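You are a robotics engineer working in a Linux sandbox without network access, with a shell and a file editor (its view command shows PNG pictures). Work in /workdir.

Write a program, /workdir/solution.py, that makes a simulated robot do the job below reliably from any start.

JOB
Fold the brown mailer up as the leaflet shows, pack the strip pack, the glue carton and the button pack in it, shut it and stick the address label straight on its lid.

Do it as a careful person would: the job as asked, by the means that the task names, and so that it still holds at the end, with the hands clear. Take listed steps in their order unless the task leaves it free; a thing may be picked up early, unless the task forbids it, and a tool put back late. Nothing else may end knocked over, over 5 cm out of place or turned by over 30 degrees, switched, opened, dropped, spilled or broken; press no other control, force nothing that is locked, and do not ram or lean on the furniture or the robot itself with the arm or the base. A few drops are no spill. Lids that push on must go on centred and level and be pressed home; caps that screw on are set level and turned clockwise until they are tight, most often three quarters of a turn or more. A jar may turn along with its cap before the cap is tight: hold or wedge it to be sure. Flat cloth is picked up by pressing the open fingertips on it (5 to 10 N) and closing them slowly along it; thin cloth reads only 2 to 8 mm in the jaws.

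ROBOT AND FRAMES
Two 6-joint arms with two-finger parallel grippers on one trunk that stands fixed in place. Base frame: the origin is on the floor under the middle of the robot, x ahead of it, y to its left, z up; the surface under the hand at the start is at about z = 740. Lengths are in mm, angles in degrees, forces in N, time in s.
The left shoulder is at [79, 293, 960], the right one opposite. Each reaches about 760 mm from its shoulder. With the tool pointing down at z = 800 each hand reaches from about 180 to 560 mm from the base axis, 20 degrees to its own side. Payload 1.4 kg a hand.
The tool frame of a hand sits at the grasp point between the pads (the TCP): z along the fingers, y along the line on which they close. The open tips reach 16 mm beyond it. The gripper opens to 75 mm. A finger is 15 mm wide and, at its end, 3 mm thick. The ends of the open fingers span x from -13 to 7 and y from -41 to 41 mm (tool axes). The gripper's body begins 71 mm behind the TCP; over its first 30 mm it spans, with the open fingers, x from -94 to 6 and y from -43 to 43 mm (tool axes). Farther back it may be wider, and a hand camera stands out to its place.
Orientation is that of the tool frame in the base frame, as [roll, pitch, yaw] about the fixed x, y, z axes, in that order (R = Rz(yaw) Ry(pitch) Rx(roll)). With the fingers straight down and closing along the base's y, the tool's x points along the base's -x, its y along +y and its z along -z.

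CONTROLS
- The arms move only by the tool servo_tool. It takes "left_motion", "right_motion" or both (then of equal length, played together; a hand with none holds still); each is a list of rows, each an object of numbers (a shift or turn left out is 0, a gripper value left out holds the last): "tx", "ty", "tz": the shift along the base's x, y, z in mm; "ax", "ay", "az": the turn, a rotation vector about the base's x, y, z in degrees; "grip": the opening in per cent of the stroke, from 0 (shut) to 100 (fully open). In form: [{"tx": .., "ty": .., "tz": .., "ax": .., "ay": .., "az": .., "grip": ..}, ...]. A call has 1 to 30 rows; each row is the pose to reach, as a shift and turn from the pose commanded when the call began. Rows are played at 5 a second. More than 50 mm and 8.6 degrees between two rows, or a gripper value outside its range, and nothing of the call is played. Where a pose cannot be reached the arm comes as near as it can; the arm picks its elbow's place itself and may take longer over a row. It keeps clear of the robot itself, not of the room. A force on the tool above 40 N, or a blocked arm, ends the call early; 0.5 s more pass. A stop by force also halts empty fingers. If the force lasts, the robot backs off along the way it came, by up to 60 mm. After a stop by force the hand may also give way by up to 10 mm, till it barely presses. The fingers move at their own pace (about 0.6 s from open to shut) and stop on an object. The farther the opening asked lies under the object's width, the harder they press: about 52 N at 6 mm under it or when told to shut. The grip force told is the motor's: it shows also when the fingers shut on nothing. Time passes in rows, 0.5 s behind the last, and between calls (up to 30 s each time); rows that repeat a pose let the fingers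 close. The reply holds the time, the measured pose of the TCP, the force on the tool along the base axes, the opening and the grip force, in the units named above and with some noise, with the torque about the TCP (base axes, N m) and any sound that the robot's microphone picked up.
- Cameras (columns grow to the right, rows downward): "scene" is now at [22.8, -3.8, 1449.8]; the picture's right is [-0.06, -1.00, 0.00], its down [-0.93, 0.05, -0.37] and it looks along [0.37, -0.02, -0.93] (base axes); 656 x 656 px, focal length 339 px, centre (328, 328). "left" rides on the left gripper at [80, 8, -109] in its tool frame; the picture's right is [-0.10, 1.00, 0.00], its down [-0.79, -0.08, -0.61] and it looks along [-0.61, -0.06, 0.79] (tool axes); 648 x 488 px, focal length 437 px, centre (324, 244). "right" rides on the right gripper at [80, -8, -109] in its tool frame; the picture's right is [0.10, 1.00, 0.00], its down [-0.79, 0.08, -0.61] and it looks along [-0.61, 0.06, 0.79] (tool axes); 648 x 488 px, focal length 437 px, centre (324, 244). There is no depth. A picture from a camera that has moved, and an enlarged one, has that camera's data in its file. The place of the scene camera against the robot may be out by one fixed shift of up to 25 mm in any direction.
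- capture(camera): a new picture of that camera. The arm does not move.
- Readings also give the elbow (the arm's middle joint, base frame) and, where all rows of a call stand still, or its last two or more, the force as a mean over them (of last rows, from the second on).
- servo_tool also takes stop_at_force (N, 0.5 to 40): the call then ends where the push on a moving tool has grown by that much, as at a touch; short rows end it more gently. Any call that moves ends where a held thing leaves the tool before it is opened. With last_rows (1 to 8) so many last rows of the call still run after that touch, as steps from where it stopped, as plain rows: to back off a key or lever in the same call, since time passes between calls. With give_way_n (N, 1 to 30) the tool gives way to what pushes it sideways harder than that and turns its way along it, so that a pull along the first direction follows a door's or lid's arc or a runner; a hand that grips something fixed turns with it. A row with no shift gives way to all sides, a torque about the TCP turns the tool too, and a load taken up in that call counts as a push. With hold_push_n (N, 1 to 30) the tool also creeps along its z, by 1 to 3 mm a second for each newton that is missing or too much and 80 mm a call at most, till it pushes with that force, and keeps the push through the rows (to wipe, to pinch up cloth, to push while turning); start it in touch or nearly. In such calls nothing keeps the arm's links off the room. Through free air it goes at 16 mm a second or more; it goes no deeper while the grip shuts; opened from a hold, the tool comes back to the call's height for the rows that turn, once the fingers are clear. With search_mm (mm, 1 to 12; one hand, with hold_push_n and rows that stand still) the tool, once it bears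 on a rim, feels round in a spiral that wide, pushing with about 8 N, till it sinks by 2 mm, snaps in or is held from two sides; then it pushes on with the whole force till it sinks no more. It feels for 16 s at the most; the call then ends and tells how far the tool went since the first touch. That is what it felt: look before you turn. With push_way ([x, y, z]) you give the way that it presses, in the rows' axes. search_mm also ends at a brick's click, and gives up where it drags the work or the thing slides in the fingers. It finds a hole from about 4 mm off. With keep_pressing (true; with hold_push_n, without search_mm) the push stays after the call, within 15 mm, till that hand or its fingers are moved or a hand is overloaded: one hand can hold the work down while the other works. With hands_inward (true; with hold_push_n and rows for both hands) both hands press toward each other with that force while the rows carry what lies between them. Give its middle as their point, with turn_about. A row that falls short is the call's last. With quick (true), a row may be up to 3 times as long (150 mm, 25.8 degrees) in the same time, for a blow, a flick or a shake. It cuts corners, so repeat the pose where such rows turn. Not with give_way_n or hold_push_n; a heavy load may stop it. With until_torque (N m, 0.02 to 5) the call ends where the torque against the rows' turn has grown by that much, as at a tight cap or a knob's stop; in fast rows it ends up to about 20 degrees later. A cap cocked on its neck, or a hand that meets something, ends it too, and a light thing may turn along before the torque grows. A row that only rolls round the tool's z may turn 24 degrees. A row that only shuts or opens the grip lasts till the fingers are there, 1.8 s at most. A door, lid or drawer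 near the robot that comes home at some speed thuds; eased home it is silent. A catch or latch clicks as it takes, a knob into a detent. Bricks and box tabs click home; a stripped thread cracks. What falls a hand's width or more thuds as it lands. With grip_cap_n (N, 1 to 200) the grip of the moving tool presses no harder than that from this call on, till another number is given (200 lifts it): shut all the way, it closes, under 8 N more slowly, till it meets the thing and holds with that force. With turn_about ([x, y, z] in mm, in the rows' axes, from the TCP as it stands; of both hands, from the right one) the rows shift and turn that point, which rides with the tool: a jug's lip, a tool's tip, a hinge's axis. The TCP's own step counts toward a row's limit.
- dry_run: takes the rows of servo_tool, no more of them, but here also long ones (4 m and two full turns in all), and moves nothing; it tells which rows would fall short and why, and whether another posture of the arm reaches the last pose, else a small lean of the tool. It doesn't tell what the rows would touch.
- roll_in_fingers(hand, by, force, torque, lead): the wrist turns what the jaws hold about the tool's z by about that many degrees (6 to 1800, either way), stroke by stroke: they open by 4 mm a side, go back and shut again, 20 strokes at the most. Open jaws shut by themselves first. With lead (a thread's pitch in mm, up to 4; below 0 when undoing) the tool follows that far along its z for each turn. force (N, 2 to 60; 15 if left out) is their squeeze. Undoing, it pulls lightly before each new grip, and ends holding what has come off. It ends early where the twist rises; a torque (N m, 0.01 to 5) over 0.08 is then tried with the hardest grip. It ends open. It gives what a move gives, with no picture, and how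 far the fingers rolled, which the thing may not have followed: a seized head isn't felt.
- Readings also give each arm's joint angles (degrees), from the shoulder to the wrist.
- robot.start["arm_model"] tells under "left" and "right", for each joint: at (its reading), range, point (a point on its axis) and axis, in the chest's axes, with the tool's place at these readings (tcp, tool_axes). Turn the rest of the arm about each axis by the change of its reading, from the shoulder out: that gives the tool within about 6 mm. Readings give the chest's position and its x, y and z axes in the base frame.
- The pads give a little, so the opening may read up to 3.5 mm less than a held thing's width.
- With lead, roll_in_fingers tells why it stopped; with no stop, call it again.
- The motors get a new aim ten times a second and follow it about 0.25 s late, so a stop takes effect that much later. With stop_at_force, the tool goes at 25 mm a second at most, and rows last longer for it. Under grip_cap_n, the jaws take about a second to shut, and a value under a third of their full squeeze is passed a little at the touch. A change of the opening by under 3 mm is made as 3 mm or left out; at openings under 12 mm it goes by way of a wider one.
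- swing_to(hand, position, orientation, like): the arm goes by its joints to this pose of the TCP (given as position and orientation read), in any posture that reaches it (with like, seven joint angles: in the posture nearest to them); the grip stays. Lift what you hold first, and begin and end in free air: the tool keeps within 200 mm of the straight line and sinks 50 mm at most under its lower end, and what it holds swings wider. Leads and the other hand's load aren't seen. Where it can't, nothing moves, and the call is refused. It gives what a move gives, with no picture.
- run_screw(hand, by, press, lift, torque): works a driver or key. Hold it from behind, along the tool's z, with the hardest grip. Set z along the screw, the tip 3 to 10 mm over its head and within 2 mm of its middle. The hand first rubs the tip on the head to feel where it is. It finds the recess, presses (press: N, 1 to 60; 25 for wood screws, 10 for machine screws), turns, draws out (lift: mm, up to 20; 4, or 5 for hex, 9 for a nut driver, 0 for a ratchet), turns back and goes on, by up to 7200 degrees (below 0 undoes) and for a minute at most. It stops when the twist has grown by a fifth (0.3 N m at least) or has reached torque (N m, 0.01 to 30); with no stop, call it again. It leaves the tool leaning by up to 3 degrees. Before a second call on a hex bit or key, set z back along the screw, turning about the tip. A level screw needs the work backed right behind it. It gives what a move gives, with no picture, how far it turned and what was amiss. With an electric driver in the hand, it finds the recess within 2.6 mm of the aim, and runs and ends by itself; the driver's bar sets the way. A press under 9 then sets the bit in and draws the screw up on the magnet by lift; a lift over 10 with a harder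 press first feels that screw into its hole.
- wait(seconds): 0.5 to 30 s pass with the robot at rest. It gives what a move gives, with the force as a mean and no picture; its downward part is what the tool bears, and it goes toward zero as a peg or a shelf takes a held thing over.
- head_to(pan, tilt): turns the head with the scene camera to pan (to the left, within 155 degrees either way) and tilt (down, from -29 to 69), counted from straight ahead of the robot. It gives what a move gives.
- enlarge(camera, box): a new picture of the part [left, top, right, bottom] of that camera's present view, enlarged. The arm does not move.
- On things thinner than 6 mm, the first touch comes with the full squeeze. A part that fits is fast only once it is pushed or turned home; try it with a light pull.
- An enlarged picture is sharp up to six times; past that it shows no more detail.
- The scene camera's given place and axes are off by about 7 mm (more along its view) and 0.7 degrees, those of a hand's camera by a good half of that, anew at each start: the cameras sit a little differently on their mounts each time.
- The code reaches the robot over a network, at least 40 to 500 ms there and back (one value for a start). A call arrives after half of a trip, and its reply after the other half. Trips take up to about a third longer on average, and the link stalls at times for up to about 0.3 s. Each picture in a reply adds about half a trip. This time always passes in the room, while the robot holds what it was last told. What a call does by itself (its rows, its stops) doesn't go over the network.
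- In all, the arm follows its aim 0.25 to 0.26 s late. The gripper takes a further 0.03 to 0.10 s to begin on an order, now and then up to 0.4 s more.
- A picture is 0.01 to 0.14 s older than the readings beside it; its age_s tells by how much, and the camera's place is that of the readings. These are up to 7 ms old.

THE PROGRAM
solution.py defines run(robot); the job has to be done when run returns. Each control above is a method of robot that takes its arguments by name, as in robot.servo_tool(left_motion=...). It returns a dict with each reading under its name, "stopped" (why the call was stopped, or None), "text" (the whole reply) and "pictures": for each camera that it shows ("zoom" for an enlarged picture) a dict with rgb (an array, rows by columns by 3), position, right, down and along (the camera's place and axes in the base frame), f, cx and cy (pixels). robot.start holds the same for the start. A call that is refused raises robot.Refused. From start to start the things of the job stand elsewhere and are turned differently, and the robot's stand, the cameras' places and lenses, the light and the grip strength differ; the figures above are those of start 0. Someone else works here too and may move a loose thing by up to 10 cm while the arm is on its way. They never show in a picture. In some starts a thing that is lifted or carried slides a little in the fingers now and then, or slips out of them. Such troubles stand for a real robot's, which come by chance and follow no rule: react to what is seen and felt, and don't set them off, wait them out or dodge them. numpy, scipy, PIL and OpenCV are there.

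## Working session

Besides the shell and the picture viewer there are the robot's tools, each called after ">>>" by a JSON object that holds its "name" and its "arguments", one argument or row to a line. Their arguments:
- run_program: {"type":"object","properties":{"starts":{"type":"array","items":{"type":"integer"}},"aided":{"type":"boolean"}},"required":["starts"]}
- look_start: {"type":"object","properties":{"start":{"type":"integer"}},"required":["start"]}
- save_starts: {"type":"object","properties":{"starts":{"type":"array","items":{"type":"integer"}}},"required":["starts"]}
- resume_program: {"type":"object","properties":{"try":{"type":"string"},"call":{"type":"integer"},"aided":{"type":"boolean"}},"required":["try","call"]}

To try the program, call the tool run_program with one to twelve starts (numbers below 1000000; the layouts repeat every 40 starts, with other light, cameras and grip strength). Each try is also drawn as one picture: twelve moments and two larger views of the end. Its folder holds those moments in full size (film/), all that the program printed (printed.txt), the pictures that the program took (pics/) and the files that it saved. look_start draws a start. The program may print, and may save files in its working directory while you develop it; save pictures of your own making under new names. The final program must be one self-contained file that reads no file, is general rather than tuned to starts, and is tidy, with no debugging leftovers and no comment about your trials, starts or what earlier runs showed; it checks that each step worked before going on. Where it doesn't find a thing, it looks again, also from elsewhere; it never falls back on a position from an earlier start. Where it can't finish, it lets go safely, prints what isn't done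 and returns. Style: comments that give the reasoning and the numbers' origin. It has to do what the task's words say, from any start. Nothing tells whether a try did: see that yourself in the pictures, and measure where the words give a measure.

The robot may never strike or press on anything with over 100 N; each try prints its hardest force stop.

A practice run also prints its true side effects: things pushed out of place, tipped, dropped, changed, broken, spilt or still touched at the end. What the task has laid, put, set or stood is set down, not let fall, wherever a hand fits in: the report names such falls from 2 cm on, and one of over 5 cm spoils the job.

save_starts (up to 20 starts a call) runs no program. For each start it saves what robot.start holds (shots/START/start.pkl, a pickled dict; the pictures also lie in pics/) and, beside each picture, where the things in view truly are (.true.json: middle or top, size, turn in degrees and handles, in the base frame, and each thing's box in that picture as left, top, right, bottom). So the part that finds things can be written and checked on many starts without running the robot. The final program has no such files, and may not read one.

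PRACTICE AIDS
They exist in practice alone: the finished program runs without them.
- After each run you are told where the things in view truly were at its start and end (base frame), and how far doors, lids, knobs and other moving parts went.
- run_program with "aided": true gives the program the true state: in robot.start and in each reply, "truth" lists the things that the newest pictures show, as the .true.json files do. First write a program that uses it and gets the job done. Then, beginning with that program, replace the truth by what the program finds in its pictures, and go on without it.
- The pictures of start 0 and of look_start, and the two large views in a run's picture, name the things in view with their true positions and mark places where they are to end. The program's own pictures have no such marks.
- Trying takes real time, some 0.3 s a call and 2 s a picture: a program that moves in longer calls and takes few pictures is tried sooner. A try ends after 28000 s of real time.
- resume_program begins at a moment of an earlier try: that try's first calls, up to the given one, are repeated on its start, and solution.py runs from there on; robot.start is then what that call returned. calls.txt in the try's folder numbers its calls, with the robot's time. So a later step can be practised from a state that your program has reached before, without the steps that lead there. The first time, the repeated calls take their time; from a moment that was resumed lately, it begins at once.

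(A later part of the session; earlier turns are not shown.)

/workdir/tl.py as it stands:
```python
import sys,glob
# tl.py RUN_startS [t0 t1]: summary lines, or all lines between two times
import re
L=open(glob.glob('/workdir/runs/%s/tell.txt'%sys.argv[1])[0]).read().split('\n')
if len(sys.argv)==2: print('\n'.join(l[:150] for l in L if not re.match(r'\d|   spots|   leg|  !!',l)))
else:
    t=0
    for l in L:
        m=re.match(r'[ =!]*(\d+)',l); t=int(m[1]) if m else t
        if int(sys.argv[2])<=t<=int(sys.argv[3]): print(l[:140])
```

>>> {"name": "run_program", "arguments": {
  "starts": [40,41,43,47,52,60,64,66],
  "aided": true
}}

```text
start 40: the program ran to its end; ended at 374 s after 148 calls; force stops 1, the hardest at 40 N; side effects: none; picture: runs/092_start40/film.png
truly, at the start (base frame, mm): brown mailer middle [429.0, -120.0, 741.0], turned -103.0 degrees; strip pack middle [549.0, 396.0, 757.0], turned -36.0 degrees; brown mailer inside top [433.0, -121.0, 743.0], turned -103.0 degrees; glue carton middle [505.0, 335.0, 757.0], turned -36.0 degrees; button pack middle [461.0, 275.0, 757.0], turned -36.0 degrees; address label middle [430.0, -448.0, 815.0], turned -96.0 degrees; brown mailer front wall middle [329.0, -98.0, 741.0], turned to 0.0 degrees (shut 90.0, open 0.0); brown mailer right front ear middle [300.0, -230.0, 741.0], turned to -0.0 degrees (shut 90.0, open 0.0); brown mailer left front ear middle [359.0, 34.0, 741.0], turned to -0.0 degrees (shut 90.0, open 0.0); brown mailer right outer wall middle [397.0, -262.0, 741.0], turned to 0.0 degrees (shut 90.0, open 0.0); brown mailer right wall top middle [389.0, -301.0, 741.0], turned to 0.0 degrees (shut 90.0, open 0.0); brown mailer left outer wall middle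 [461.0, 21.0, 741.0], turned to 0.0 degrees (shut 90.0, open 0.0); brown mailer back wall middle [530.0, -143.0, 741.0], turned to -0.0 degrees (shut 90.0, open 0.0); brown mailer right inner wall middle [380.0, -339.0, 741.0], turned to 0.0 degrees (shut 90.0, open 0.0); brown mailer left wall top middle [470.0, 60.0, 741.0], turned to 0.0 degrees (shut 90.0, open 0.0); brown mailer right back ear middle [499.0, -274.0, 741.0], turned to 0.0 degrees (shut 90.0, open 0.0)
truly, at the end (base frame, mm): brown mailer middle [390.0, -50.0, 742.0], turned -84.0 degrees; strip pack middle [549.0, 396.0, 757.0], turned -36.0 degrees; brown mailer inside top [394.0, -50.0, 743.0], turned -84.0 degrees; glue carton middle [505.0, 335.0, 757.0], turned -36.0 degrees; button pack middle [461.0, 275.0, 757.0], turned -36.0 degrees; address label middle [430.0, -448.0, 815.0], turned -96.0 degrees; label feeder middle [463.0, -451.0, 777.0], turned -96.0 degrees; brown mailer right inner wall middle [415.0, -273.0, 742.0], turned to -0.0 degrees (shut 90.0, open 0.0); brown mailer right wall top middle [411.0, -234.0, 742.0], turned to 0.0 degrees (shut 90.0, open 0.0); brown mailer right front ear middle [304.0, -196.0, 742.0], turned to -0.0 degrees (shut 90.0, open 0.0); order picking board middle [505.0, 335.0, 744.0], turned -36.0 degrees; brown mailer right outer wall middle [406.0, -194.0, 742.0], turned to 0.0 degrees (shut 90.0, open 0.0); brown mailer left inner wall middle [365.0, 173.0, 742.0], turned to -0.0 degrees (shut 90.0, open 0.0); brown mailer left wall top middle [369.0, 133.0, 742.0], turned to 0.3 degrees (shut 90.0, open 0.0); brown mailer right back ear middle [506.0, -173.0, 742.0], turned to 0.1 degrees (shut 90.0, open 0.0); brown mailer left outer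 wall middle [374.0, 94.0, 742.0], turned to 0.0 degrees (shut 90.0, open 0.0)
truly, parts that move: brown mailer front wall turns from 90 (shut) to 0 (open) degrees: 0 at the start, -0.1 to 2.6 on the way, -0.1 at the end; brown mailer right front ear turns from 90 (shut) to 0 (open) degrees: -0 at the start, -0.1 to -0 on the way, -0 at the end; brown mailer left front ear turns from 90 (shut) to 0 (open) degrees: -0 at the start, -0 to 0.2 on the way, 0 at the end; brown mailer right outer wall turns from 90 (shut) to 0 (open) degrees: 0 at the start, 0 to 0.4 on the way, 0 at the end; brown mailer right wall top turns from 90 (shut) to 0 (open) degrees: 0 at the start, 0 to 0 on the way, 0 at the end; brown mailer left outer wall turns from 90 (shut) to 0 (open) degrees: 0 at the start, -0.1 to 0.7 on the way, 0 at the end; brown mailer back wall turns from 90 (shut) to 0 (open) degrees: -0 at the start, -0.1 to 6.3 on the way, 0 at the end; brown mailer right inner wall turns from 90 (shut) to 0 (open) degrees: 0 at the start, 0 to 0 on the way, -0 at the end
Folding back: an arm was stopped on its way
FAILED Failed('Folding back did not work') [2267, 2118, 2096, 2093, 418]
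cpu 78 mem 212

start 41: the program ran to its end; ended at 466 s after 196 calls; force stops 0; side effects: none; picture: runs/092_start41/film.png
truly, at the start (base frame, mm): brown mailer middle [455.0, -73.0, 741.0], turned -171.0 degrees; strip pack middle [546.0, 253.0, 757.0], turned 127.0 degrees; brown mailer inside top [456.0, -77.0, 743.0], turned -171.0 degrees; glue carton middle [606.0, 298.0, 757.0], turned 127.0 degrees; button pack middle [666.0, 342.0, 757.0], turned 127.0 degrees; address label middle [410.0, -497.0, 815.0], turned -107.0 degrees; brown mailer right outer wall middle [312.0, -96.0, 741.0], turned to 0.0 degrees (shut 90.0, open 0.0); brown mailer right wall top middle [272.0, -102.0, 741.0], turned to 0.0 degrees (shut 90.0, open 0.0); brown mailer right back ear middle [338.0, -195.0, 741.0], turned to 0.0 degrees (shut 90.0, open 0.0); brown mailer right inner wall middle [234.0, -108.0, 741.0], turned to 0.0 degrees (shut 90.0, open 0.0); brown mailer right front ear middle [305.0, 6.0, 741.0], turned to -0.0 degrees (shut 90.0, open 0.0); brown mailer back wall middle [471.0, -175.0, 741.0], turned to -0.0 degrees (shut 90.0, open 0.0); brown mailer right lid wing middle [364.0, -295.0, 741.0], turned to 0.0 degrees (shut 90.0, open 0.0); brown mailer front wall middle [439.0, 28.0, 741.0], turned to 0.0 degrees (shut 90.0, open 0.0); brown mailer lid middle [487.0, -275.0, 741.0], turned to 0.0 degrees (shut 90.0, open 0.0); brown mailer left back ear middle [604.0, -152.0, 741.0], turned to 0.0 degrees (shut 90.0, open 0.0)
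truly, at the end (base frame, mm): brown mailer middle [372.0, -107.0, 741.0], turned -70.0 degrees; strip pack middle [546.0, 253.0, 757.0], turned 127.0 degrees; brown mailer inside top [376.0, -105.0, 743.0], turned -70.0 degrees; glue carton middle [606.0, 298.0, 757.0], turned 127.0 degrees; button pack middle [666.0, 342.0, 757.0], turned 127.0 degrees; address label middle [410.0, -497.0, 815.0], turned -107.0 degrees; label feeder middle [442.0, -507.0, 777.0], turned -107.0 degrees; brown mailer right front ear middle [324.0, -269.0, 742.0], turned to -0.0 degrees (shut 90.0, open 0.0); brown mailer right inner wall middle [450.0, -317.0, 742.0], turned to -0.1 degrees (shut 90.0, open 0.0); brown mailer right wall top middle [436.0, -280.0, 742.0], turned to 0.2 degrees (shut 90.0, open 0.0); brown mailer right outer wall middle [423.0, -243.0, 742.0], turned to 0.2 degrees (shut 90.0, open 0.0); brown mailer front wall middle [276.0, -142.0, 742.0], turned to 0.8 degrees (shut 90.0, open 0.0); brown mailer right back ear middle [514.0, -198.0, 742.0], turned to 0.4 degrees (shut 90.0, open 0.0); brown mailer left inner wall middle [294.0, 104.0, 742.0], turned to -0.1 degrees (shut 90.0, open 0.0); order picking board middle [606.0, 298.0, 744.0], turned 127.0 degrees; brown mailer left wall top middle [308.0, 67.0, 742.0], turned to 0.2 degrees (shut 90.0, open 0.0)
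truly, parts that move: brown mailer right outer wall turns from 90 (shut) to 0 (open) degrees: 0 at the start, -0.1 to 0.2 on the way, 0.2 at the end; brown mailer right wall top turns from 90 (shut) to 0 (open) degrees: 0 at the start, 0 to 0.6 on the way, 0.2 at the end; brown mailer right back ear turns from 90 (shut) to 0 (open) degrees: 0 at the start, -0.1 to 0.4 on the way, 0.4 at the end; brown mailer right inner wall turns from 90 (shut) to 0 (open) degrees: 0 at the start, -0.1 to 0 on the way, -0.1 at the end; brown mailer right front ear turns from 90 (shut) to 0 (open) degrees: -0 at the start, -0.1 to 0.1 on the way, -0 at the end; brown mailer back wall turns from 90 (shut) to 0 (open) degrees: -0 at the start, -0.1 to 6.5 on the way, -0 at the end; brown mailer right lid wing turns from 90 (shut) to 0 (open) degrees: 0 at the start, -0.3 to 0.2 on the way, 0.2 at the end; brown mailer front wall turns from 90 (shut) to 0 (open) degrees: 0 at the start, -0.8 to 2.7 on the way, 0.8 at the end
FAILED Failed('Folding back did not work') [2267, 2118, 2096, 2093, 418]
cpu 101 mem 208

start 43: the program ran to its end; ended at 321 s after 143 calls; force stops 0; side effects: none; picture: runs/092_start43/film.png
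truly, at the start (base frame, mm): brown mailer middle [364.0, 138.0, 741.0], turned -113.0 degrees; strip pack middle [411.0, 485.0, 757.0], turned 79.0 degrees; brown mailer inside top [367.0, 136.0, 743.0], turned -113.0 degrees; glue carton middle [485.0, 472.0, 757.0], turned 79.0 degrees; button pack middle [558.0, 458.0, 757.0], turned 79.0 degrees; brown mailer right outer wall middle [306.0, 5.0, 741.0], turned to 0.0 degrees (shut 90.0, open 0.0); brown mailer right front ear middle [217.0, 54.0, 741.0], turned to -0.0 degrees (shut 90.0, open 0.0); brown mailer right wall top middle [290.0, -32.0, 741.0], turned to 0.0 degrees (shut 90.0, open 0.0); brown mailer right inner wall middle [274.0, -68.0, 741.0], turned to 0.0 degrees (shut 90.0, open 0.0); brown mailer right back ear middle [403.0, -27.0, 741.0], turned to 0.0 degrees (shut 90.0, open 0.0); brown mailer front wall middle [270.0, 179.0, 741.0], turned to 0.0 degrees (shut 90.0, open 0.0); brown mailer back wall middle [458.0, 97.0, 741.0], turned to -0.0 degrees (shut 90.0, open 0.0); brown mailer right lid wing middle [502.0, -58.0, 741.0], turned to 0.0 degrees (shut 90.0, open 0.0); brown mailer left front ear middle [324.0, 302.0, 741.0], turned to -0.0 degrees (shut 90.0, open 0.0); brown mailer lid middle [551.0, 56.0, 741.0], turned to 0.0 degrees (shut 90.0, open 0.0); brown mailer left outer wall middle [422.0, 271.0, 741.0], turned to 0.0 degrees (shut 90.0, open 0.0)
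truly, at the end (base frame, mm): brown mailer middle [395.0, 82.0, 742.0], turned -96.0 degrees; strip pack middle [411.0, 485.0, 757.0], turned 79.0 degrees; brown mailer inside top [399.0, 82.0, 743.0], turned -96.0 degrees; glue carton middle [485.0, 472.0, 757.0], turned 79.0 degrees; button pack middle [558.0, 458.0, 757.0], turned 79.0 degrees; address label middle [429.0, -308.0, 815.0], turned -79.0 degrees; label feeder middle [462.0, -301.0, 777.0], turned -79.0 degrees; brown mailer left inner wall middle [419.0, 305.0, 742.0], turned to -0.0 degrees (shut 90.0, open 0.0); brown mailer left wall top middle [415.0, 266.0, 742.0], turned to 0.4 degrees (shut 90.0, open 0.0); brown mailer left front ear middle [308.0, 227.0, 742.0], turned to -0.0 degrees (shut 90.0, open 0.0); order picking board middle [485.0, 472.0, 744.0], turned 79.0 degrees; brown mailer left outer wall middle [410.0, 226.0, 742.0], turned to 0.1 degrees (shut 90.0, open 0.0); brown mailer right inner wall middle [371.0, -141.0, 742.0], turned to -0.0 degrees (shut 90.0, open 0.0); brown mailer left back ear middle [510.0, 206.0, 742.0], turned to 0.1 degrees (shut 90.0, open 0.0); brown mailer right wall top middle [375.0, -102.0, 742.0], turned to 0.3 degrees (shut 90.0, open 0.0); brown mailer front wall middle [293.0, 93.0, 742.0], turned to -0.2 degrees (shut 90.0, open 0.0)
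truly, parts that move: brown mailer right outer wall turns from 90 (shut) to 0 (open) degrees: 0 at the start, 0 to 0.6 on the way, 0.1 at the end; brown mailer right front ear turns from 90 (shut) to 0 (open) degrees: -0 at the start, -0 to 0.1 on the way, 0 at the end; brown mailer right wall top turns from 90 (shut) to 0 (open) degrees: 0 at the start, 0 to 0.4 on the way, 0.3 at the end; brown mailer right inner wall turns from 90 (shut) to 0 (open) degrees: 0 at the start, 0 to 0 on the way, -0 at the end; brown mailer right back ear turns from 90 (shut) to 0 (open) degrees: 0 at the start, 0 to 0.1 on the way, 0.1 at the end; brown mailer front wall turns from 90 (shut) to 0 (open) degrees: 0 at the start, -0.2 to 2.8 on the way, -0.2 at the end; brown mailer back wall turns from 90 (shut) to 0 (open) degrees: -0 at the start, -0 to 6.7 on the way, 0.1 at the end; brown mailer right lid wing turns from 90 (shut) to 0 (open) degrees: 0 at the start, 0 to 0.1 on the way, 0.1 at the end
Folding back: an arm was stopped on its way
Folding back: an arm was stopped on its way
FAILED Failed('Folding back did not work') [2267, 2118, 2096, 2093, 418]
cpu 75 mem 208

start 47: the program ran to its end; ended at 392 s after 170 calls; force stops 1, the hardest at 40 N; side effects: none; picture: runs/092_start47/film.png
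truly, at the start (base frame, mm): brown mailer middle [317.0, 0.0, 741.0], turned -106.0 degrees; strip pack middle [677.0, 385.0, 757.0], turned -53.0 degrees; brown mailer inside top [321.0, -1.0, 743.0], turned -106.0 degrees; glue carton middle [617.0, 340.0, 757.0], turned -53.0 degrees; button pack middle [557.0, 295.0, 757.0], turned -53.0 degrees; address label middle [388.0, -397.0, 815.0], turned -97.0 degrees; brown mailer right outer wall middle [278.0, -139.0, 741.0], turned to 0.0 degrees (shut 90.0, open 0.0); brown mailer front wall middle [218.0, 28.0, 741.0], turned to 0.0 degrees (shut 90.0, open 0.0); brown mailer right front ear middle [183.0, -102.0, 741.0], turned to -0.0 degrees (shut 90.0, open 0.0); brown mailer right wall top middle [267.0, -178.0, 741.0], turned to 0.0 degrees (shut 90.0, open 0.0); brown mailer back wall middle [416.0, -27.0, 741.0], turned to -0.0 degrees (shut 90.0, open 0.0); brown mailer right back ear middle [378.0, -157.0, 741.0], turned to 0.0 degrees (shut 90.0, open 0.0); brown mailer right inner wall middle [257.0, -215.0, 741.0], turned to 0.0 degrees (shut 90.0, open 0.0); brown mailer left outer wall middle [356.0, 140.0, 741.0], turned to 0.0 degrees (shut 90.0, open 0.0); brown mailer left front ear middle [255.0, 158.0, 741.0], turned to -0.0 degrees (shut 90.0, open 0.0); brown mailer left back ear middle [451.0, 103.0, 741.0], turned to 0.0 degrees (shut 90.0, open 0.0)
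truly, at the end (base frame, mm): brown mailer middle [364.0, -26.0, 741.0], turned -67.0 degrees; strip pack middle [677.0, 385.0, 757.0], turned -53.0 degrees; brown mailer inside top [367.0, -24.0, 743.0], turned -67.0 degrees; glue carton middle [617.0, 340.0, 757.0], turned -53.0 degrees; button pack middle [557.0, 295.0, 757.0], turned -53.0 degrees; address label middle [388.0, -397.0, 815.0], turned -97.0 degrees; label feeder middle [421.0, -401.0, 777.0], turned -97.0 degrees; brown mailer right inner wall middle [451.0, -232.0, 742.0], turned to -0.0 degrees (shut 90.0, open 0.0); brown mailer right front ear middle [322.0, -190.0, 742.0], turned to 0.0 degrees (shut 90.0, open 0.0); brown mailer right wall top middle [435.0, -196.0, 742.0], turned to 0.5 degrees (shut 90.0, open 0.0); brown mailer left inner wall middle [277.0, 181.0, 742.0], turned to -0.0 degrees (shut 90.0, open 0.0); brown mailer right outer wall middle [420.0, -160.0, 742.0], turned to 0.2 degrees (shut 90.0, open 0.0); brown mailer left wall top middle [292.0, 144.0, 742.0], turned to 0.4 degrees (shut 90.0, open 0.0); brown mailer left back ear middle [405.0, 138.0, 742.0], turned to 0.3 degrees (shut 90.0, open 0.0); brown mailer left lid wing middle [504.0, 169.0, 742.0], turned to 0.2 degrees (shut 90.0, open 0.0); order picking board middle [617.0, 340.0, 744.0], turned -53.0 degrees
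truly, parts that move: brown mailer right outer wall turns from 90 (shut) to 0 (open) degrees: 0 at the start, 0 to 0.3 on the way, 0.2 at the end; brown mailer front wall turns from 90 (shut) to 0 (open) degrees: 0 at the start, 0 to 2.5 on the way, 1 at the end; brown mailer right front ear turns from 90 (shut) to 0 (open) degrees: -0 at the start, -0 to 0.1 on the way, 0 at the end; brown mailer right wall top turns from 90 (shut) to 0 (open) degrees: 0 at the start, 0 to 0.8 on the way, 0.5 at the end; brown mailer back wall turns from 90 (shut) to 0 (open) degrees: -0 at the start, -0 to 5.2 on the way, -0 at the end; brown mailer right back ear turns from 90 (shut) to 0 (open) degrees: 0 at the start, -0.2 to 0.4 on the way, 0.4 at the end; brown mailer right inner wall turns from 90 (shut) to 0 (open) degrees: 0 at the start, 0 to 0 on the way, -0 at the end; brown mailer left outer wall turns from 90 (shut) to 0 (open) degrees: 0 at the start, 0 to 0.6 on the way, 0.2 at the end
Folding back: an arm was stopped on its way
Folding back: an arm was stopped on its way
FAILED Failed('Folding back did not work') [2267, 2118, 2096, 2093, 418]
cpu 85 mem 209

start 52: the program ran to its end; ended at 450 s after 197 calls; force stops 0; side effects: none; picture: runs/092_start52/film.png
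truly, at the start (base frame, mm): brown mailer middle [317.0, 111.0, 741.0], turned -77.0 degrees; strip pack middle [493.0, 482.0, 757.0], turned 109.0 degrees; brown mailer inside top [321.0, 112.0, 743.0], turned -77.0 degrees; glue carton middle [564.0, 506.0, 757.0], turned 109.0 degrees; button pack middle [635.0, 530.0, 757.0], turned 109.0 degrees; address label middle [418.0, -248.0, 815.0], turned -72.0 degrees; brown mailer right front ear middle [249.0, -44.0, 741.0], turned to -0.0 degrees (shut 90.0, open 0.0); brown mailer front wall middle [217.0, 88.0, 741.0], turned to 0.0 degrees (shut 90.0, open 0.0); brown mailer right outer wall middle [350.0, -30.0, 741.0], turned to 0.0 degrees (shut 90.0, open 0.0); brown mailer right wall top middle [359.0, -69.0, 741.0], turned to 0.0 degrees (shut 90.0, open 0.0); brown mailer left inner wall middle [266.0, 329.0, 741.0], turned to 0.0 degrees (shut 90.0, open 0.0); brown mailer right inner wall middle [368.0, -107.0, 741.0], turned to 0.0 degrees (shut 90.0, open 0.0); brown mailer right back ear middle [447.0, 2.0, 741.0], turned to 0.0 degrees (shut 90.0, open 0.0); brown mailer left wall top middle [275.0, 291.0, 741.0], turned to 0.0 degrees (shut 90.0, open 0.0); brown mailer back wall middle [418.0, 134.0, 741.0], turned to -0.0 degrees (shut 90.0, open 0.0); brown mailer left front ear middle [188.0, 219.0, 741.0], turned to -0.0 degrees (shut 90.0, open 0.0)
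truly, at the end (base frame, mm): brown mailer middle [359.0, 116.0, 742.0], turned -107.0 degrees; strip pack middle [493.0, 482.0, 757.0], turned 109.0 degrees; brown mailer inside top [363.0, 115.0, 743.0], turned -107.0 degrees; glue carton middle [564.0, 506.0, 757.0], turned 109.0 degrees; button pack middle [635.0, 530.0, 757.0], turned 109.0 degrees; address label middle [418.0, -248.0, 815.0], turned -72.0 degrees; brown mailer left front ear middle [301.0, 275.0, 742.0], turned to -0.0 degrees (shut 90.0, open 0.0); brown mailer left inner wall middle [424.0, 331.0, 742.0], turned to -0.0 degrees (shut 90.0, open 0.0); brown mailer left wall top middle [412.0, 293.0, 742.0], turned to 0.2 degrees (shut 90.0, open 0.0); brown mailer left outer wall middle [401.0, 255.0, 742.0], turned to 0.0 degrees (shut 90.0, open 0.0); label feeder middle [449.0, -238.0, 777.0], turned -72.0 degrees; brown mailer left back ear middle [495.0, 216.0, 742.0], turned to 0.5 degrees (shut 90.0, open 0.0); brown mailer front wall middle [261.0, 146.0, 742.0], turned to -0.1 degrees (shut 90.0, open 0.0); order picking board middle [564.0, 506.0, 744.0], turned 109.0 degrees; brown mailer right inner wall middle [295.0, -99.0, 742.0], turned to -0.1 degrees (shut 90.0, open 0.0); brown mailer back wall middle [458.0, 86.0, 742.0], turned to 0.0 degrees (shut 90.0, open 0.0)
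truly, parts that move: brown mailer right front ear turns from 90 (shut) to 0 (open) degrees: -0 at the start, -0 to 0.1 on the way, 0 at the end; brown mailer front wall turns from 90 (shut) to 0 (open) degrees: 0 at the start, -0.5 to 3.2 on the way, -0.1 at the end; brown mailer right outer wall turns from 90 (shut) to 0 (open) degrees: 0 at the start, 0 to 0.7 on the way, 0.1 at the end; brown mailer right wall top turns from 90 (shut) to 0 (open) degrees: 0 at the start, 0 to 0.5 on the way, 0.3 at the end; brown mailer left inner wall turns from 90 (shut) to 0 (open) degrees: 0 at the start, 0 to 0.2 on the way, -0 at the end; brown mailer right inner wall turns from 90 (shut) to 0 (open) degrees: 0 at the start, -0.1 to 0 on the way, -0.1 at the end; brown mailer right back ear turns from 90 (shut) to 0 (open) degrees: 0 at the start, 0 to 0.1 on the way, 0.1 at the end; brown mailer left wall top turns from 90 (shut) to 0 (open) degrees: 0 at the start, 0 to 1.4 on the way, 0.2 at the end
FAILED Failed('Folding back did not work') [2267, 2118, 2096, 2093, 418]
cpu 98 mem 210

start 60: the program ran to its end; ended at 453 s after 189 calls; force stops 1, the hardest at 40 N; side effects: none; picture: runs/092_start60/film.png
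truly, at the start (base frame, mm): brown mailer middle [341.0, 56.0, 741.0], turned -59.0 degrees; strip pack middle [666.0, 414.0, 757.0], turned -104.0 degrees; brown mailer inside top [344.0, 58.0, 743.0], turned -59.0 degrees; glue carton middle [593.0, 433.0, 757.0], turned -104.0 degrees; button pack middle [521.0, 451.0, 757.0], turned -104.0 degrees; address label middle [405.0, -285.0, 815.0], turned -85.0 degrees; brown mailer front wall middle [253.0, 3.0, 741.0], turned to 0.0 degrees (shut 90.0, open 0.0); brown mailer left inner wall middle [224.0, 248.0, 741.0], turned to 0.0 degrees (shut 90.0, open 0.0); brown mailer left wall top middle [245.0, 214.0, 741.0], turned to 0.0 degrees (shut 90.0, open 0.0); brown mailer left back ear middle [357.0, 225.0, 741.0], turned to 0.0 degrees (shut 90.0, open 0.0); brown mailer left outer wall middle [265.0, 180.0, 741.0], turned to 0.0 degrees (shut 90.0, open 0.0); brown mailer left front ear middle [184.0, 119.0, 741.0], turned to -0.0 degrees (shut 90.0, open 0.0); brown mailer right front ear middle [324.0, -112.0, 741.0], turned to -0.0 degrees (shut 90.0, open 0.0); brown mailer right outer wall middle [416.0, -68.0, 741.0], turned to 0.0 degrees (shut 90.0, open 0.0); brown mailer left lid wing middle [451.0, 269.0, 741.0], turned to 0.0 degrees (shut 90.0, open 0.0); brown mailer back wall middle [429.0, 110.0, 741.0], turned to -0.0 degrees (shut 90.0, open 0.0)
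truly, at the end (base frame, mm): brown mailer middle [367.0, 77.0, 742.0], turned -113.0 degrees; strip pack middle [666.0, 414.0, 757.0], turned -104.0 degrees; brown mailer inside top [371.0, 75.0, 743.0], turned -113.0 degrees; glue carton middle [593.0, 433.0, 757.0], turned -104.0 degrees; button pack middle [521.0, 451.0, 757.0], turned -104.0 degrees; address label middle [405.0, -285.0, 815.0], turned -85.0 degrees; label feeder middle [438.0, -282.0, 777.0], turned -85.0 degrees; brown mailer left front ear middle [327.0, 241.0, 742.0], turned to 0.1 degrees (shut 90.0, open 0.0); brown mailer left inner wall middle [455.0, 283.0, 742.0], turned to -0.0 degrees (shut 90.0, open 0.0); brown mailer left wall top middle [440.0, 247.0, 742.0], turned to 0.4 degrees (shut 90.0, open 0.0); brown mailer left outer wall middle [424.0, 210.0, 742.0], turned to 0.1 degrees (shut 90.0, open 0.0); brown mailer right inner wall middle [279.0, -129.0, 742.0], turned to -0.1 degrees (shut 90.0, open 0.0); order picking board middle [593.0, 433.0, 744.0], turned -104.0 degrees; brown mailer front wall middle [273.0, 117.0, 742.0], turned to -0.0 degrees (shut 90.0, open 0.0); brown mailer left back ear middle [514.0, 161.0, 742.0], turned to 0.4 degrees (shut 90.0, open 0.0); brown mailer right wall top middle [294.0, -93.0, 742.0], turned to 0.4 degrees (shut 90.0, open 0.0)
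truly, parts that move: brown mailer front wall turns from 90 (shut) to 0 (open) degrees: 0 at the start, 0 to 0.2 on the way, -0 at the end; brown mailer left inner wall turns from 90 (shut) to 0 (open) degrees: 0 at the start, 0 to 0 on the way, -0 at the end; brown mailer left wall top turns from 90 (shut) to 0 (open) degrees: 0 at the start, 0 to 0.7 on the way, 0.4 at the end; brown mailer left back ear turns from 90 (shut) to 0 (open) degrees: 0 at the start, -0.2 to 0.4 on the way, 0.4 at the end; brown mailer left outer wall turns from 90 (shut) to 0 (open) degrees: 0 at the start, -0.1 to 0.1 on the way, 0.1 at the end; brown mailer left front ear turns from 90 (shut) to 0 (open) degrees: -0 at the start, -0 to 0.1 on the way, 0.1 at the end; brown mailer right front ear turns from 90 (shut) to 0 (open) degrees: -0 at the start, -0 to 0.1 on the way, 0 at the end; brown mailer right outer wall turns from 90 (shut) to 0 (open) degrees: 0 at the start, -0.1 to 0.1 on the way, 0.1 at the end
Folding back: an arm was stopped on its way
FAILED Failed('Folding back did not work') [2267, 2118, 2096, 2093, 418]
cpu 99 mem 207

start 64: the program ran to its end; ended at 372 s after 160 calls; force stops 0; side effects: none; picture: runs/092_start64/film.png
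truly, at the start (base frame, mm): brown mailer middle [413.0, 212.0, 741.0], turned -92.0 degrees; strip pack middle [630.0, 622.0, 757.0], turned 14.0 degrees; brown mailer inside top [417.0, 212.0, 743.0], turned -92.0 degrees; glue carton middle [649.0, 549.0, 757.0], turned 14.0 degrees; button pack middle [667.0, 476.0, 757.0], turned 14.0 degrees; address label middle [516.0, -252.0, 815.0], turned -82.0 degrees; brown mailer left front ear middle [316.0, 351.0, 741.0], turned to -0.0 degrees (shut 90.0, open 0.0); brown mailer right front ear middle [307.0, 81.0, 741.0], turned to -0.0 degrees (shut 90.0, open 0.0); brown mailer right wall top middle [407.0, 27.0, 741.0], turned to 0.0 degrees (shut 90.0, open 0.0); brown mailer right inner wall middle [406.0, -12.0, 741.0], turned to 0.0 degrees (shut 90.0, open 0.0); brown mailer right outer wall middle [408.0, 67.0, 741.0], turned to 0.0 degrees (shut 90.0, open 0.0); brown mailer front wall middle [310.0, 216.0, 741.0], turned to 0.0 degrees (shut 90.0, open 0.0); brown mailer left outer wall middle [418.0, 357.0, 741.0], turned to 0.0 degrees (shut 90.0, open 0.0); brown mailer left wall top middle [419.0, 397.0, 741.0], turned to 0.0 degrees (shut 90.0, open 0.0); brown mailer left inner wall middle [420.0, 436.0, 741.0], turned to 0.0 degrees (shut 90.0, open 0.0); brown mailer right back ear middle [510.0, 74.0, 741.0], turned to 0.0 degrees (shut 90.0, open 0.0)
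truly, at the end (base frame, mm): brown mailer middle [407.0, 96.0, 742.0], turned -91.0 degrees; strip pack middle [630.0, 622.0, 757.0], turned 14.0 degrees; brown mailer inside top [411.0, 96.0, 743.0], turned -91.0 degrees; glue carton middle [649.0, 549.0, 757.0], turned 14.0 degrees; button pack middle [667.0, 476.0, 757.0], turned 14.0 degrees; address label middle [516.0, -252.0, 815.0], turned -82.0 degrees; brown mailer left inner wall middle [410.0, 320.0, 742.0], turned to 0.1 degrees (shut 90.0, open 0.0); brown mailer left wall top middle [410.0, 281.0, 742.0], turned to 0.6 degrees (shut 90.0, open 0.0); brown mailer left front ear middle [307.0, 233.0, 742.0], turned to 0.1 degrees (shut 90.0, open 0.0); brown mailer left outer wall middle [409.0, 241.0, 742.0], turned to 0.0 degrees (shut 90.0, open 0.0); label feeder middle [549.0, -248.0, 777.0], turned -82.0 degrees; brown mailer left back ear middle [511.0, 230.0, 742.0], turned to 0.1 degrees (shut 90.0, open 0.0); brown mailer right inner wall middle [404.0, -128.0, 742.0], turned to -0.0 degrees (shut 90.0, open 0.0); brown mailer front wall middle [304.0, 98.0, 742.0], turned to -0.0 degrees (shut 90.0, open 0.0); brown mailer right wall top middle [404.0, -89.0, 742.0], turned to 0.4 degrees (shut 90.0, open 0.0); brown mailer left lid wing middle [614.0, 218.0, 742.0], turned to 0.1 degrees (shut 90.0, open 0.0)
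truly, parts that move: brown mailer left front ear turns from 90 (shut) to 0 (open) degrees: -0 at the start, -0 to 0.1 on the way, 0.1 at the end; brown mailer right front ear turns from 90 (shut) to 0 (open) degrees: -0 at the start, -0.1 to 0.1 on the way, 0 at the end; brown mailer right wall top turns from 90 (shut) to 0 (open) degrees: 0 at the start, 0 to 0.5 on the way, 0.4 at the end; brown mailer right inner wall turns from 90 (shut) to 0 (open) degrees: 0 at the start, 0 to 0 on the way, -0 at the end; brown mailer right outer wall turns from 90 (shut) to 0 (open) degrees: 0 at the start, 0 to 0 on the way, 0 at the end; brown mailer front wall turns from 90 (shut) to 0 (open) degrees: 0 at the start, 0 to 0.1 on the way, -0 at the end; brown mailer left outer wall turns from 90 (shut) to 0 (open) degrees: 0 at the start, -0.1 to 0 on the way, 0 at the end; brown mailer left wall top turns from 90 (shut) to 0 (open) degrees: 0 at the start, 0 to 0.7 on the way, 0.6 at the end
Folding back: an arm was stopped on its way
Folding back: an arm was stopped on its way
FAILED Failed('Folding back did not work') [2267, 2118, 2096, 2093, 418]
cpu 87 mem 212

start 66: the program ran to its end; ended at 332 s after 153 calls; force stops 0; side effects: none; picture: runs/092_start66/film.png
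truly, at the start (base frame, mm): brown mailer middle [402.0, -27.0, 741.0], turned -82.0 degrees; strip pack middle [499.0, 483.0, 757.0], turned -48.0 degrees; brown mailer inside top [406.0, -26.0, 743.0], turned -82.0 degrees; glue carton middle [443.0, 433.0, 757.0], turned -48.0 degrees; button pack middle [387.0, 383.0, 757.0], turned -48.0 degrees; address label middle [453.0, -378.0, 815.0], turned -56.0 degrees; label feeder middle [480.0, -359.0, 777.0], turned -56.0 degrees; brown mailer right inner wall middle [434.0, -249.0, 741.0], turned to 0.0 degrees (shut 90.0, open 0.0); brown mailer right front ear middle [321.0, -175.0, 741.0], turned to -0.0 degrees (shut 90.0, open 0.0); brown mailer right wall top middle [429.0, -210.0, 741.0], turned to 0.0 degrees (shut 90.0, open 0.0); brown mailer right outer wall middle [423.0, -170.0, 741.0], turned to 0.0 degrees (shut 90.0, open 0.0); order picking board middle [443.0, 433.0, 744.0], turned -48.0 degrees; brown mailer right back ear middle [522.0, -146.0, 741.0], turned to 0.0 degrees (shut 90.0, open 0.0); brown mailer front wall middle [301.0, -41.0, 741.0], turned to 0.0 degrees (shut 90.0, open 0.0); brown mailer left inner wall middle [371.0, 195.0, 741.0], turned to 0.0 degrees (shut 90.0, open 0.0)
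truly, at the end (base frame, mm): brown mailer middle [406.0, 0.0, 742.0], turned -90.0 degrees; strip pack middle [499.0, 483.0, 757.0], turned -48.0 degrees; brown mailer inside top [410.0, 0.0, 743.0], turned -90.0 degrees; glue carton middle [443.0, 433.0, 757.0], turned -48.0 degrees; button pack middle [387.0, 383.0, 757.0], turned -48.0 degrees; address label middle [453.0, -378.0, 815.0], turned -56.0 degrees; label feeder middle [480.0, -359.0, 777.0], turned -56.0 degrees; order picking board middle [443.0, 433.0, 744.0], turned -48.0 degrees; brown mailer left inner wall middle [407.0, 225.0, 742.0], turned to -0.1 degrees (shut 90.0, open 0.0); brown mailer right inner wall middle [404.0, -224.0, 742.0], turned to -0.1 degrees (shut 90.0, open 0.0); brown mailer left wall top middle [407.0, 185.0, 742.0], turned to 0.3 degrees (shut 90.0, open 0.0); brown mailer right wall top middle [404.0, -184.0, 742.0], turned to 0.1 degrees (shut 90.0, open 0.0); brown mailer left front ear middle [305.0, 136.0, 742.0], turned to -0.1 degrees (shut 90.0, open 0.0); brown mailer left outer wall middle [407.0, 145.0, 742.0], turned to 0.0 degrees (shut 90.0, open 0.0); brown mailer right outer wall middle [405.0, -145.0, 742.0], turned to 0.0 degrees (shut 90.0, open 0.0); brown mailer right front ear middle [303.0, -134.0, 742.0], turned to -0.1 degrees (shut 90.0, open 0.0)
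truly, parts that move: brown mailer right inner wall turns from 90 (shut) to 0 (open) degrees: 0 at the start, -0.1 to 0 on the way, -0.1 at the end; brown mailer right front ear turns from 90 (shut) to 0 (open) degrees: -0 at the start, -0.2 to 0.1 on the way, -0.1 at the end; brown mailer right wall top turns from 90 (shut) to 0 (open) degrees: 0 at the start, 0 to 0.3 on the way, 0.1 at the end; brown mailer right outer wall turns from 90 (shut) to 0 (open) degrees: 0 at the start, -0.1 to 0.8 on the way, 0 at the end; brown mailer right back ear turns from 90 (shut) to 0 (open) degrees: 0 at the start, 0 to 0.1 on the way, 0.1 at the end; brown mailer front wall turns from 90 (shut) to 0 (open) degrees: 0 at the start, -0.7 to 6.8 on the way, -0.5 at the end; brown mailer left inner wall turns from 90 (shut) to 0 (open) degrees: 0 at the start, -0.1 to 0 on the way, -0.1 at the end; brown mailer left back ear turns from 90 (shut) to 0 (open) degrees: 0 at the start, 0 to 0.1 on the way, 0.1 at the end
FAILED Failed('Folding back did not work') [2267, 2118, 2096, 2093, 418]
cpu 79 mem 208
```

```bash
cd /workdir; python3 tl.py 092_start66 0 400 | cut -c1-130 | head -64; for s in 41 43 52 64; do grep -A0 -E "short|^   [0-9.]+ [a-z]" runs/092_start$s/tell.txt | cut -c1-230 | head -3; done
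```

```text
   calibrated 135.3 [0.6 1.6 5.6]
   135 [401. -24.   8.]   
   spots [ -30.   150.     2.8  -30.  -150.     2.8] 29
   206 [402.   3.  -1.]   
   leg [400.8   5.8  -0. ] [401.7   3.4  -0.7]
== 205.7 Folding back (-1, 22) (23, 15)
214 hold [-9.8  0.3 -2.8] F28 box[403.6   0.9  -0.8   0. ]
222 push [ 5.6 -0.8  1.7] F22
224 up [ 6.6 -0.2 -3.1] F22 box[405.    1.   -0.6   6. ] back=6 front=3
226 up [ 5.4 -0.  -4.8] F22 box[406.6   0.8  -0.3  14. ] back=14 front=7
228 up [67.6 24.4 11.8] F22 box[404.4   0.6  -0.3   0. ] back=0 front=-1
230 up [63.3 19.7  0.2] F23
231 up [ 59.3  17.2 -10.2] F25
235 off  F26
   246 [402.   3.  -0.] back=2  
== 246.2 Folding back (-1, 22) (15,)
257 hold [-8.6 -1.5 -0.1] F26
265 push [ 0.2 -4.6  0.9] F23
267 up [ 6.1 -2.2 -5.2] F23 box[405.    0.8  -0.5   6. ] back=6 front=2
269 up [60.8 29.6 14.3] F22 box[405.2   0.6  -0.5   0. ] back=0 front=-0
271 up [68.9 22.7 11.5] F22
272 up [64.6 19.1  0. ] F22
274 up [ 57.5  16.4 -11.3] F23
278 off  F27
   289 [402.   3.  -0.] back=2  
== 289.3 Folding back (-1, 22) (15,)
299 hold [-6.8 -0.2 -0.6] F26
307 push [ 6.1 -1.2  1.6] F22
309 up [ 6.7 -1.2 -3.3] F21 box[406.    0.6  -0.5   6. ] back=6 front=3
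311 up [55.5 25.3 14.5] F24 box[405.6   0.4  -0.3   0. ] back=0 front=-0
313 up [67.4 23.8 11.6] F23
315 up [64.9 19.7  0.2] F23
317 up [ 57.4  16.2 -11.5] F23
321 off  F26
   332 [403.   3.  -1.] back=2  
FAILED Failed('Folding back did not work') [2267, 2118, 2096, 2093, 418]
  !! 107.0 right hand out of reach, approached as far as the arm can: row 16 (row 16: the arm would meet the robot's body; short by 11.0 mm and 1.0 degrees)
  !! 42.6 left hand out of reach, approached as far as the arm can: row 20 (row 20: the arm would meet the robot's body; short by 15.0 mm and 1.0 degrees)
  !! 309.9 right hand out of reach, approached as far as the arm can: row 1 (row 1: the arm is stretched; short by 36.0 mm and 1.0 degrees)
--
    309.9  [[0, -1, 0, -1, 0, 1], [0, -15, 26, 8, 1, -1], [2, 1, -4], [1, 2, 1]] ['right hand out of reach, approached as far as the arm can: row 1 (row 1: the arm is stretched; short by 36.0 mm and 1.0 degrees)']
```

```bash
cd /workdir; ls runs | tail -62 | head -30 | tr '\n' ' '; grep -B1 -A14 "== .*Folding back" runs/071_start36/tell.txt | cut -c1-110 | head -44; grep -l "Folding back" runs/*/tell.txt | tr '\n' ' '
```

```text
056_start36 057_start36 058_start36 059_start36 060_start36 061_start36 062_start36 063_start36 064_start36 065_start36 066_start1 066_start14 066_start30 066_start36 067_start36 068_start1 068_start14 068_start36 069_start1 069_start10 069_start36 070_start36 071_start1 071_start10 071_start36 072_start36 073_start10 073_start26 073_start36 074_start36    159 [365.6  -6.4   6.4]  
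== 159.0 Folding back (1, 8, 60) (24,)
187 hold [-9.9  1.4 -6.3] box[365.   -0.8   6.9   0. ]
197 push [1.8 2.  3.2]
207 up [ 52.2 -12.9 -10.7] box[368.    1.4   5.4   5. ] back=5
211 off 
   223 [368.6  -4.3   4.8] back=6 
== 223.4 Folding back (1, 8, 60) (27,)
235 hold [-10.1   3.3  -6.2]
244 push [1.7 1.2 3.2] box[367.8   1.4   5.6   2. ] back=2
254 up [ 4.4 -0.7 -3.1] box[391.2   4.8   4.5  47. ] front=6 back=47 Rout=2
258 off  box[372.4   3.    4.5  16. ] back=16 front=1
   270 [372.9  -2.7   4. ] back=16 
   spots [ -30.   150.     2.8  -30.  -150.     2.8] 34
   311 [344.2  34.9   2.4]  
   leg [342.9  42.3   4. ] [344.2  34.9   2.4]
== 311.4 Folding front (-1, (10, -28), 0) (-10, 23)
321 hold [-7.2  7.4 -2.1] box[343.4  40.4   2.9   0. ] Rout=0
329 under [-0.2  2.6  2. ]
334 tip [-1.6 -0.5 -0.1] box[324.   39.4   2.7  45. ] front=45 Rwin=6 lid=3 Lout=5 back=37 Rout=4
338 down [-3.1 -1.6 -1.6] box[342.6  40.2   3.    9. ] Rwin=2 front=9 lid=0 back=18 Lout=2 Rout=2
341 free [-0.1 -1.6 -0.6] front=14 Rout=0
   355 [345.9  36.5   2.2] front=14 
== 355.4 Folding back (-1, (10, -28), 0, 4) (9,)
389 hold [-6.1  9.6 -2.9] box[341.8  42.    2.6   0. ] back=16 Lout=0
397 under [-0.4  0.7  1.6]
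402 up [-7.3 -1.4 -5.7] Rwin=5 back=97 lid=4
404 pinched 2.2 [ 2.5 -0.9 -0.1] back=93
419 up [2.3 2.4 4.2] box[336.7  43.    5.6   0. ] Rwin=-14
424 taken [-0.1  6.  -5.5] Lbe=-4 back=137 Rbe=-4
427 out [5.2 0.1 2.3] box[335.4  43.1   6.    0. ] Rwin=0 lid=2
433 flat [ 13.4 -33.   30.7] back=150 Lbe=-31
440 out  box[324.   42.7  10.1   0. ] Lbe=-14 Rbe=-14
   448 [325.   37.5   9.7] Rbe=-14 back=86 Lbe=-14 
   spots [ -30.   150.     2.8  -30.  -150.     2.8] 26
   492 [410.8   8.7  14.6] back=80 
   leg [405.    7.5  13.7] [410.8   8.7  14.6]
== 491.9 Folding front (-1,) (-32, 14)
runs/071_start1/tell.txt runs/071_start10/tell.txt runs/071_start36/tell.txt runs/073_start10/tell.txt runs/073_start26/tell.txt runs/073_start36/tell.txt runs/092_start40/tell.txt runs/092_start41/tell.txt runs/092_start43/tell.txt runs/092_start47/tell.txt runs/092_start52/tell.txt runs/092_start60/tell.txt runs/092_start64/tell.txt runs/092_start66/tell.txt 
```

```bash
cd /workdir; for r in 073_start10 073_start26 073_start36 071_start1 071_start10; do echo $r; grep -A9 "== .*Folding back (-\?1, [0-9]" runs/$r/tell.txt | grep -E "==|up|push"| cut -c1-100 | head -14; done; ls runs/073_start36; for s in 40 41 43 47 52 60 64; do grep -A5 "== " runs/092_start$s/tell.txt | grep -E "==|push| up" | awk '{printf "%s | ", $0} /==/{ }' | sed 's/box\[[^]]*\]//g; s/Folding back//g; s/  */ /g; s/==/\n/g' | cut -c1-170; echo; done
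```

```text
073_start10
== 185.0 Folding back (1, 8) (-12, 7)
== 273.2 Folding back (1, 8) (-16, 10)
== 298.1 Folding back (1, 8) (7,)
073_start26
== 204.5 Folding back (-1, 8) (14, 17)
219 push [ 2.3  1.4 -0.1] F22
222 up [ 2.5  1.4 -5.8] F22 box[364.    6.4  15.5  12. ] back=12 front=6
225 up [70.  21.2  3.7] F23 box[362.    5.6  15.5   0. ] back=0 front=-0
227 up [ 58.5  12.5 -14.4] F24
== 242.7 Folding back (-1, 8) (16,)
259 push [3.2 1.2 0.1] F24
262 up [ 8.3  4.6 -5.4] F26
264 up [71.1 22.   4.1] F23
267 up [ 59.4  12.4 -13.8] F24
== 282.2 Folding back (-1, 8) (17,)
298 push [3.  2.3 0.3] F22
301 up [ 2.3  2.  -6.2] F23 box[364.4   5.6  15.7  12. ] back=12 front=6
304 up [69.6 20.4  3.9] F23 box[363.    5.   15.6   0. ] back=0 front=-0
073_start36
== 209.4 Folding back (-1, 8) (11, 10)
226 push [ 4.1 -2.1  2.8] F23
229 up [ 4.2 -3.  -3.8] F22 box[367.8   9.8   6.3  12. ] back=12 front=6
232 up [ 1.1 -3.1 -4.1] F23 box[374.2  10.4   6.4  28. ] back=28 front=8
235 up [ 55.2  12.9 -11.6] F24 box[366.    9.4   6.4   5. ] back=5 front=0
== 251.4 Folding back (-1, 8) (6,)
269 push [ 5.5 -4.4  2.9] F25 box[366.    9.4   6.4   2. ] back=2
272 up [ 6.9 -3.7 -1.5] F24 box[369.2   9.8   6.3  17. ] back=17 Lout=2
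275 up [ 7.  -2.9 -1.1] F24 box[377.6  10.4   6.6  33. ] back=33 front=6 Rout=2
278 up [ 7.6 -0.8 -2.3] F24 box[389.2  11.2   6.6  48. ] back=48
071_start1
== 279.4 Folding back (1, 8, 60) (-140, 20)
296 push [5.4 3.1 3.3]
306 up [ 55.  -10.8 -11.5] box[362.8 -27.4  -7.2   1. ]
== 322.4 Folding back (1, 8, 60) (20,)
342 push [5.7 1.6 3.1]
352 up [ 5.9 -0.9 -4.1] box[385.  -29.2  -7.4  46. ] front=7 back=45 Rout=3
== 368.3 Folding front (-1, (10, -28), 25) (40,)
071_start10
== 195.9 Folding back (1, 8, 60) (-13, 24)
210 push [3.7 0.5 2.9]
220 up [ 54.7  -8.3 -14.2] box[376.4 -61.4  -5.6   1. ]
== 235.4 Folding back (1, 8, 60) (27,)
254 push [4.7 1.  3.3]
264 up [ 4.6  1.7 -4.6] box[399.2 -62.4  -6.6  45. ] back=44 front=7 Rout=3
== 279.3 Folding front (1, (10, -28), 0) (32,)
calls.txt
film
film.png
looks.pkl
pics
printed.txt
solution.py
states.pkl
tell.txt

 243.5 (-1, 22) (-56, 21) | 261 push [-6.1 -2.9 2.3] F21 | 263 up [ 6.2 1.3 -1.6] F21 back=6 front=3 | 265 up [75.9 25.7 20.6] F22 back=0 front=-0 | 268 up [72.2 21.1 9.8
 290.3 (-1, 22) (15,) | 
 325.7 (-1, 22) (13,) | 344 push [-7.4 -2.8 2.3] F22 | 347 up [81.1 31.8 33.9] F21 | 349 up [77.3 26.5 22.3] F21 | 351 up [74.8 21.4 11.1] F21 | 


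 330.1 (-1, 15) (-123, 12) | 346 push [-11.6 -3. 1.5] F20 | 348 up [91.2 17.2 31.3] F21 | 350 up [84.7 16.9 17.2] F20 | 352 up [79. 15.7 7.5] F20 | 
 373.6 (-1, 15) (10,) | 395 push [5.5 1.9 3.5] F19 | 397 up [ 6.4 1.1 -1.4] F19 back=6 front=3 | 399 up [72.4 12.7 12.8] F21 back=0 front=-1 | 401 up [78.8 14.9 7.3] F22 
 420.5 (-1, 15) (6,) | 440 push [-13. -2.5 1.4] F19 | 442 up [88.1 15.2 28.8] F20 front=1 | 444 up [82.3 15.1 16.9] F20 | 446 up [79.5 15. 6.5] F21 | 


 204.1 (1, 22) (8, 25) | 
 238.6 (1, 22) (26,) | 259 push [-4.7 -0.2 1.6] F19 | 261 up [ 5.6 -4.1 -1.2] F20 back=7 front=3 | 262 up [ 78.4 -25.6 21.1] F19 back=0 front=-0 | 264 up [ 76.3 -21.7 12.
 283.9 (1, 22) (25,) | 


 272.9 (-1, 22) (-30, 10) | 290 push [-9.3 -5.3 3.1] F23 | 
 308.7 (-1, 22) (5,) | 328 push [-9.8 -5.5 3.1] F24 | 
 345.5 (-1, 22) (10,) | 365 push [-9.6 -5.4 2.9] F22 | 367 up [84.4 21.5 34.5] F22 | 369 up [80.6 19. 19.8] F23 | 371 up [75.9 16.6 9.1] F22 | 


 321.2 (1, 22) (-30, 9) | 337 push [-10.3 0.4 0.7] F23 | 339 up [ 7.1 -2.3 -0.7] F20 back=6 front=3 | 341 up [ 83.8 -12.3 18.9] F22 back=0 front=0 | 343 up [ 78.2 -13.4 8
 361.8 (1, 22) (3,) | 380 push [-7.1 -0.3 0.9] F22 | 382 up [ 6.6 -1.9 -1.9] F22 back=6 front=3 | 384 up [35.9 -7. 4. ] F23 back=0 front=-0 | 386 up [ 76.8 -14.1 7.7] F22
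 404.6 (1, 22) (4,) | 425 push [-7.5 -1.7 1.2] F20 | 427 up [ 6.7 -2.7 -1.5] F22 back=6 front=3 | 429 up [ 81.8 -11.9 18. ] F23 back=0 front=-0 | 431 up [ 78.1 -13.3 7.6]


 333.9 (1, 22) (-38, 13) | 351 push [-8.8 2.4 1.2] F23 | 352 up [ 88.5 -16.5 29.3] F22 | 354 up [ 82.8 -14.1 18.4] F22 | 356 up [ 77.2 -13.1 6.7] F22 | 
 376.6 (1, 22) (11,) | 
 409.2 (1, 22) (11,) | 428 push [-9.9 2.1 1.2] F24 | 430 up [ 84.9 -12.1 27.4] F22 | 432 up [ 81.8 -12.9 18. ] F23 | 434 up [ 76.3 -12.9 6.5] F23 | 


 252.6 (1, 22) (-49, 27) | 
 272.0 (1, 22) (27,) | 293 push [ 57.8 -27.5 27.5] F9 | 295 up [ 81.6 -32.6 38.9] F6 | 297 up [ 78.6 -29.9 29.4] F5 | 299 up [ 74.3 -26.6 17.6] F4 | 
 325.1 (1, 22) (27,) | 345 push [ 58.5 -29.3 27.7] F22 | 347 up [ 83.7 -34.9 39.8] F21 | 349 up [ 77.9 -29.3 28.1] F21 | 351 up [ 75.1 -26. 17.5] F22 | 
```

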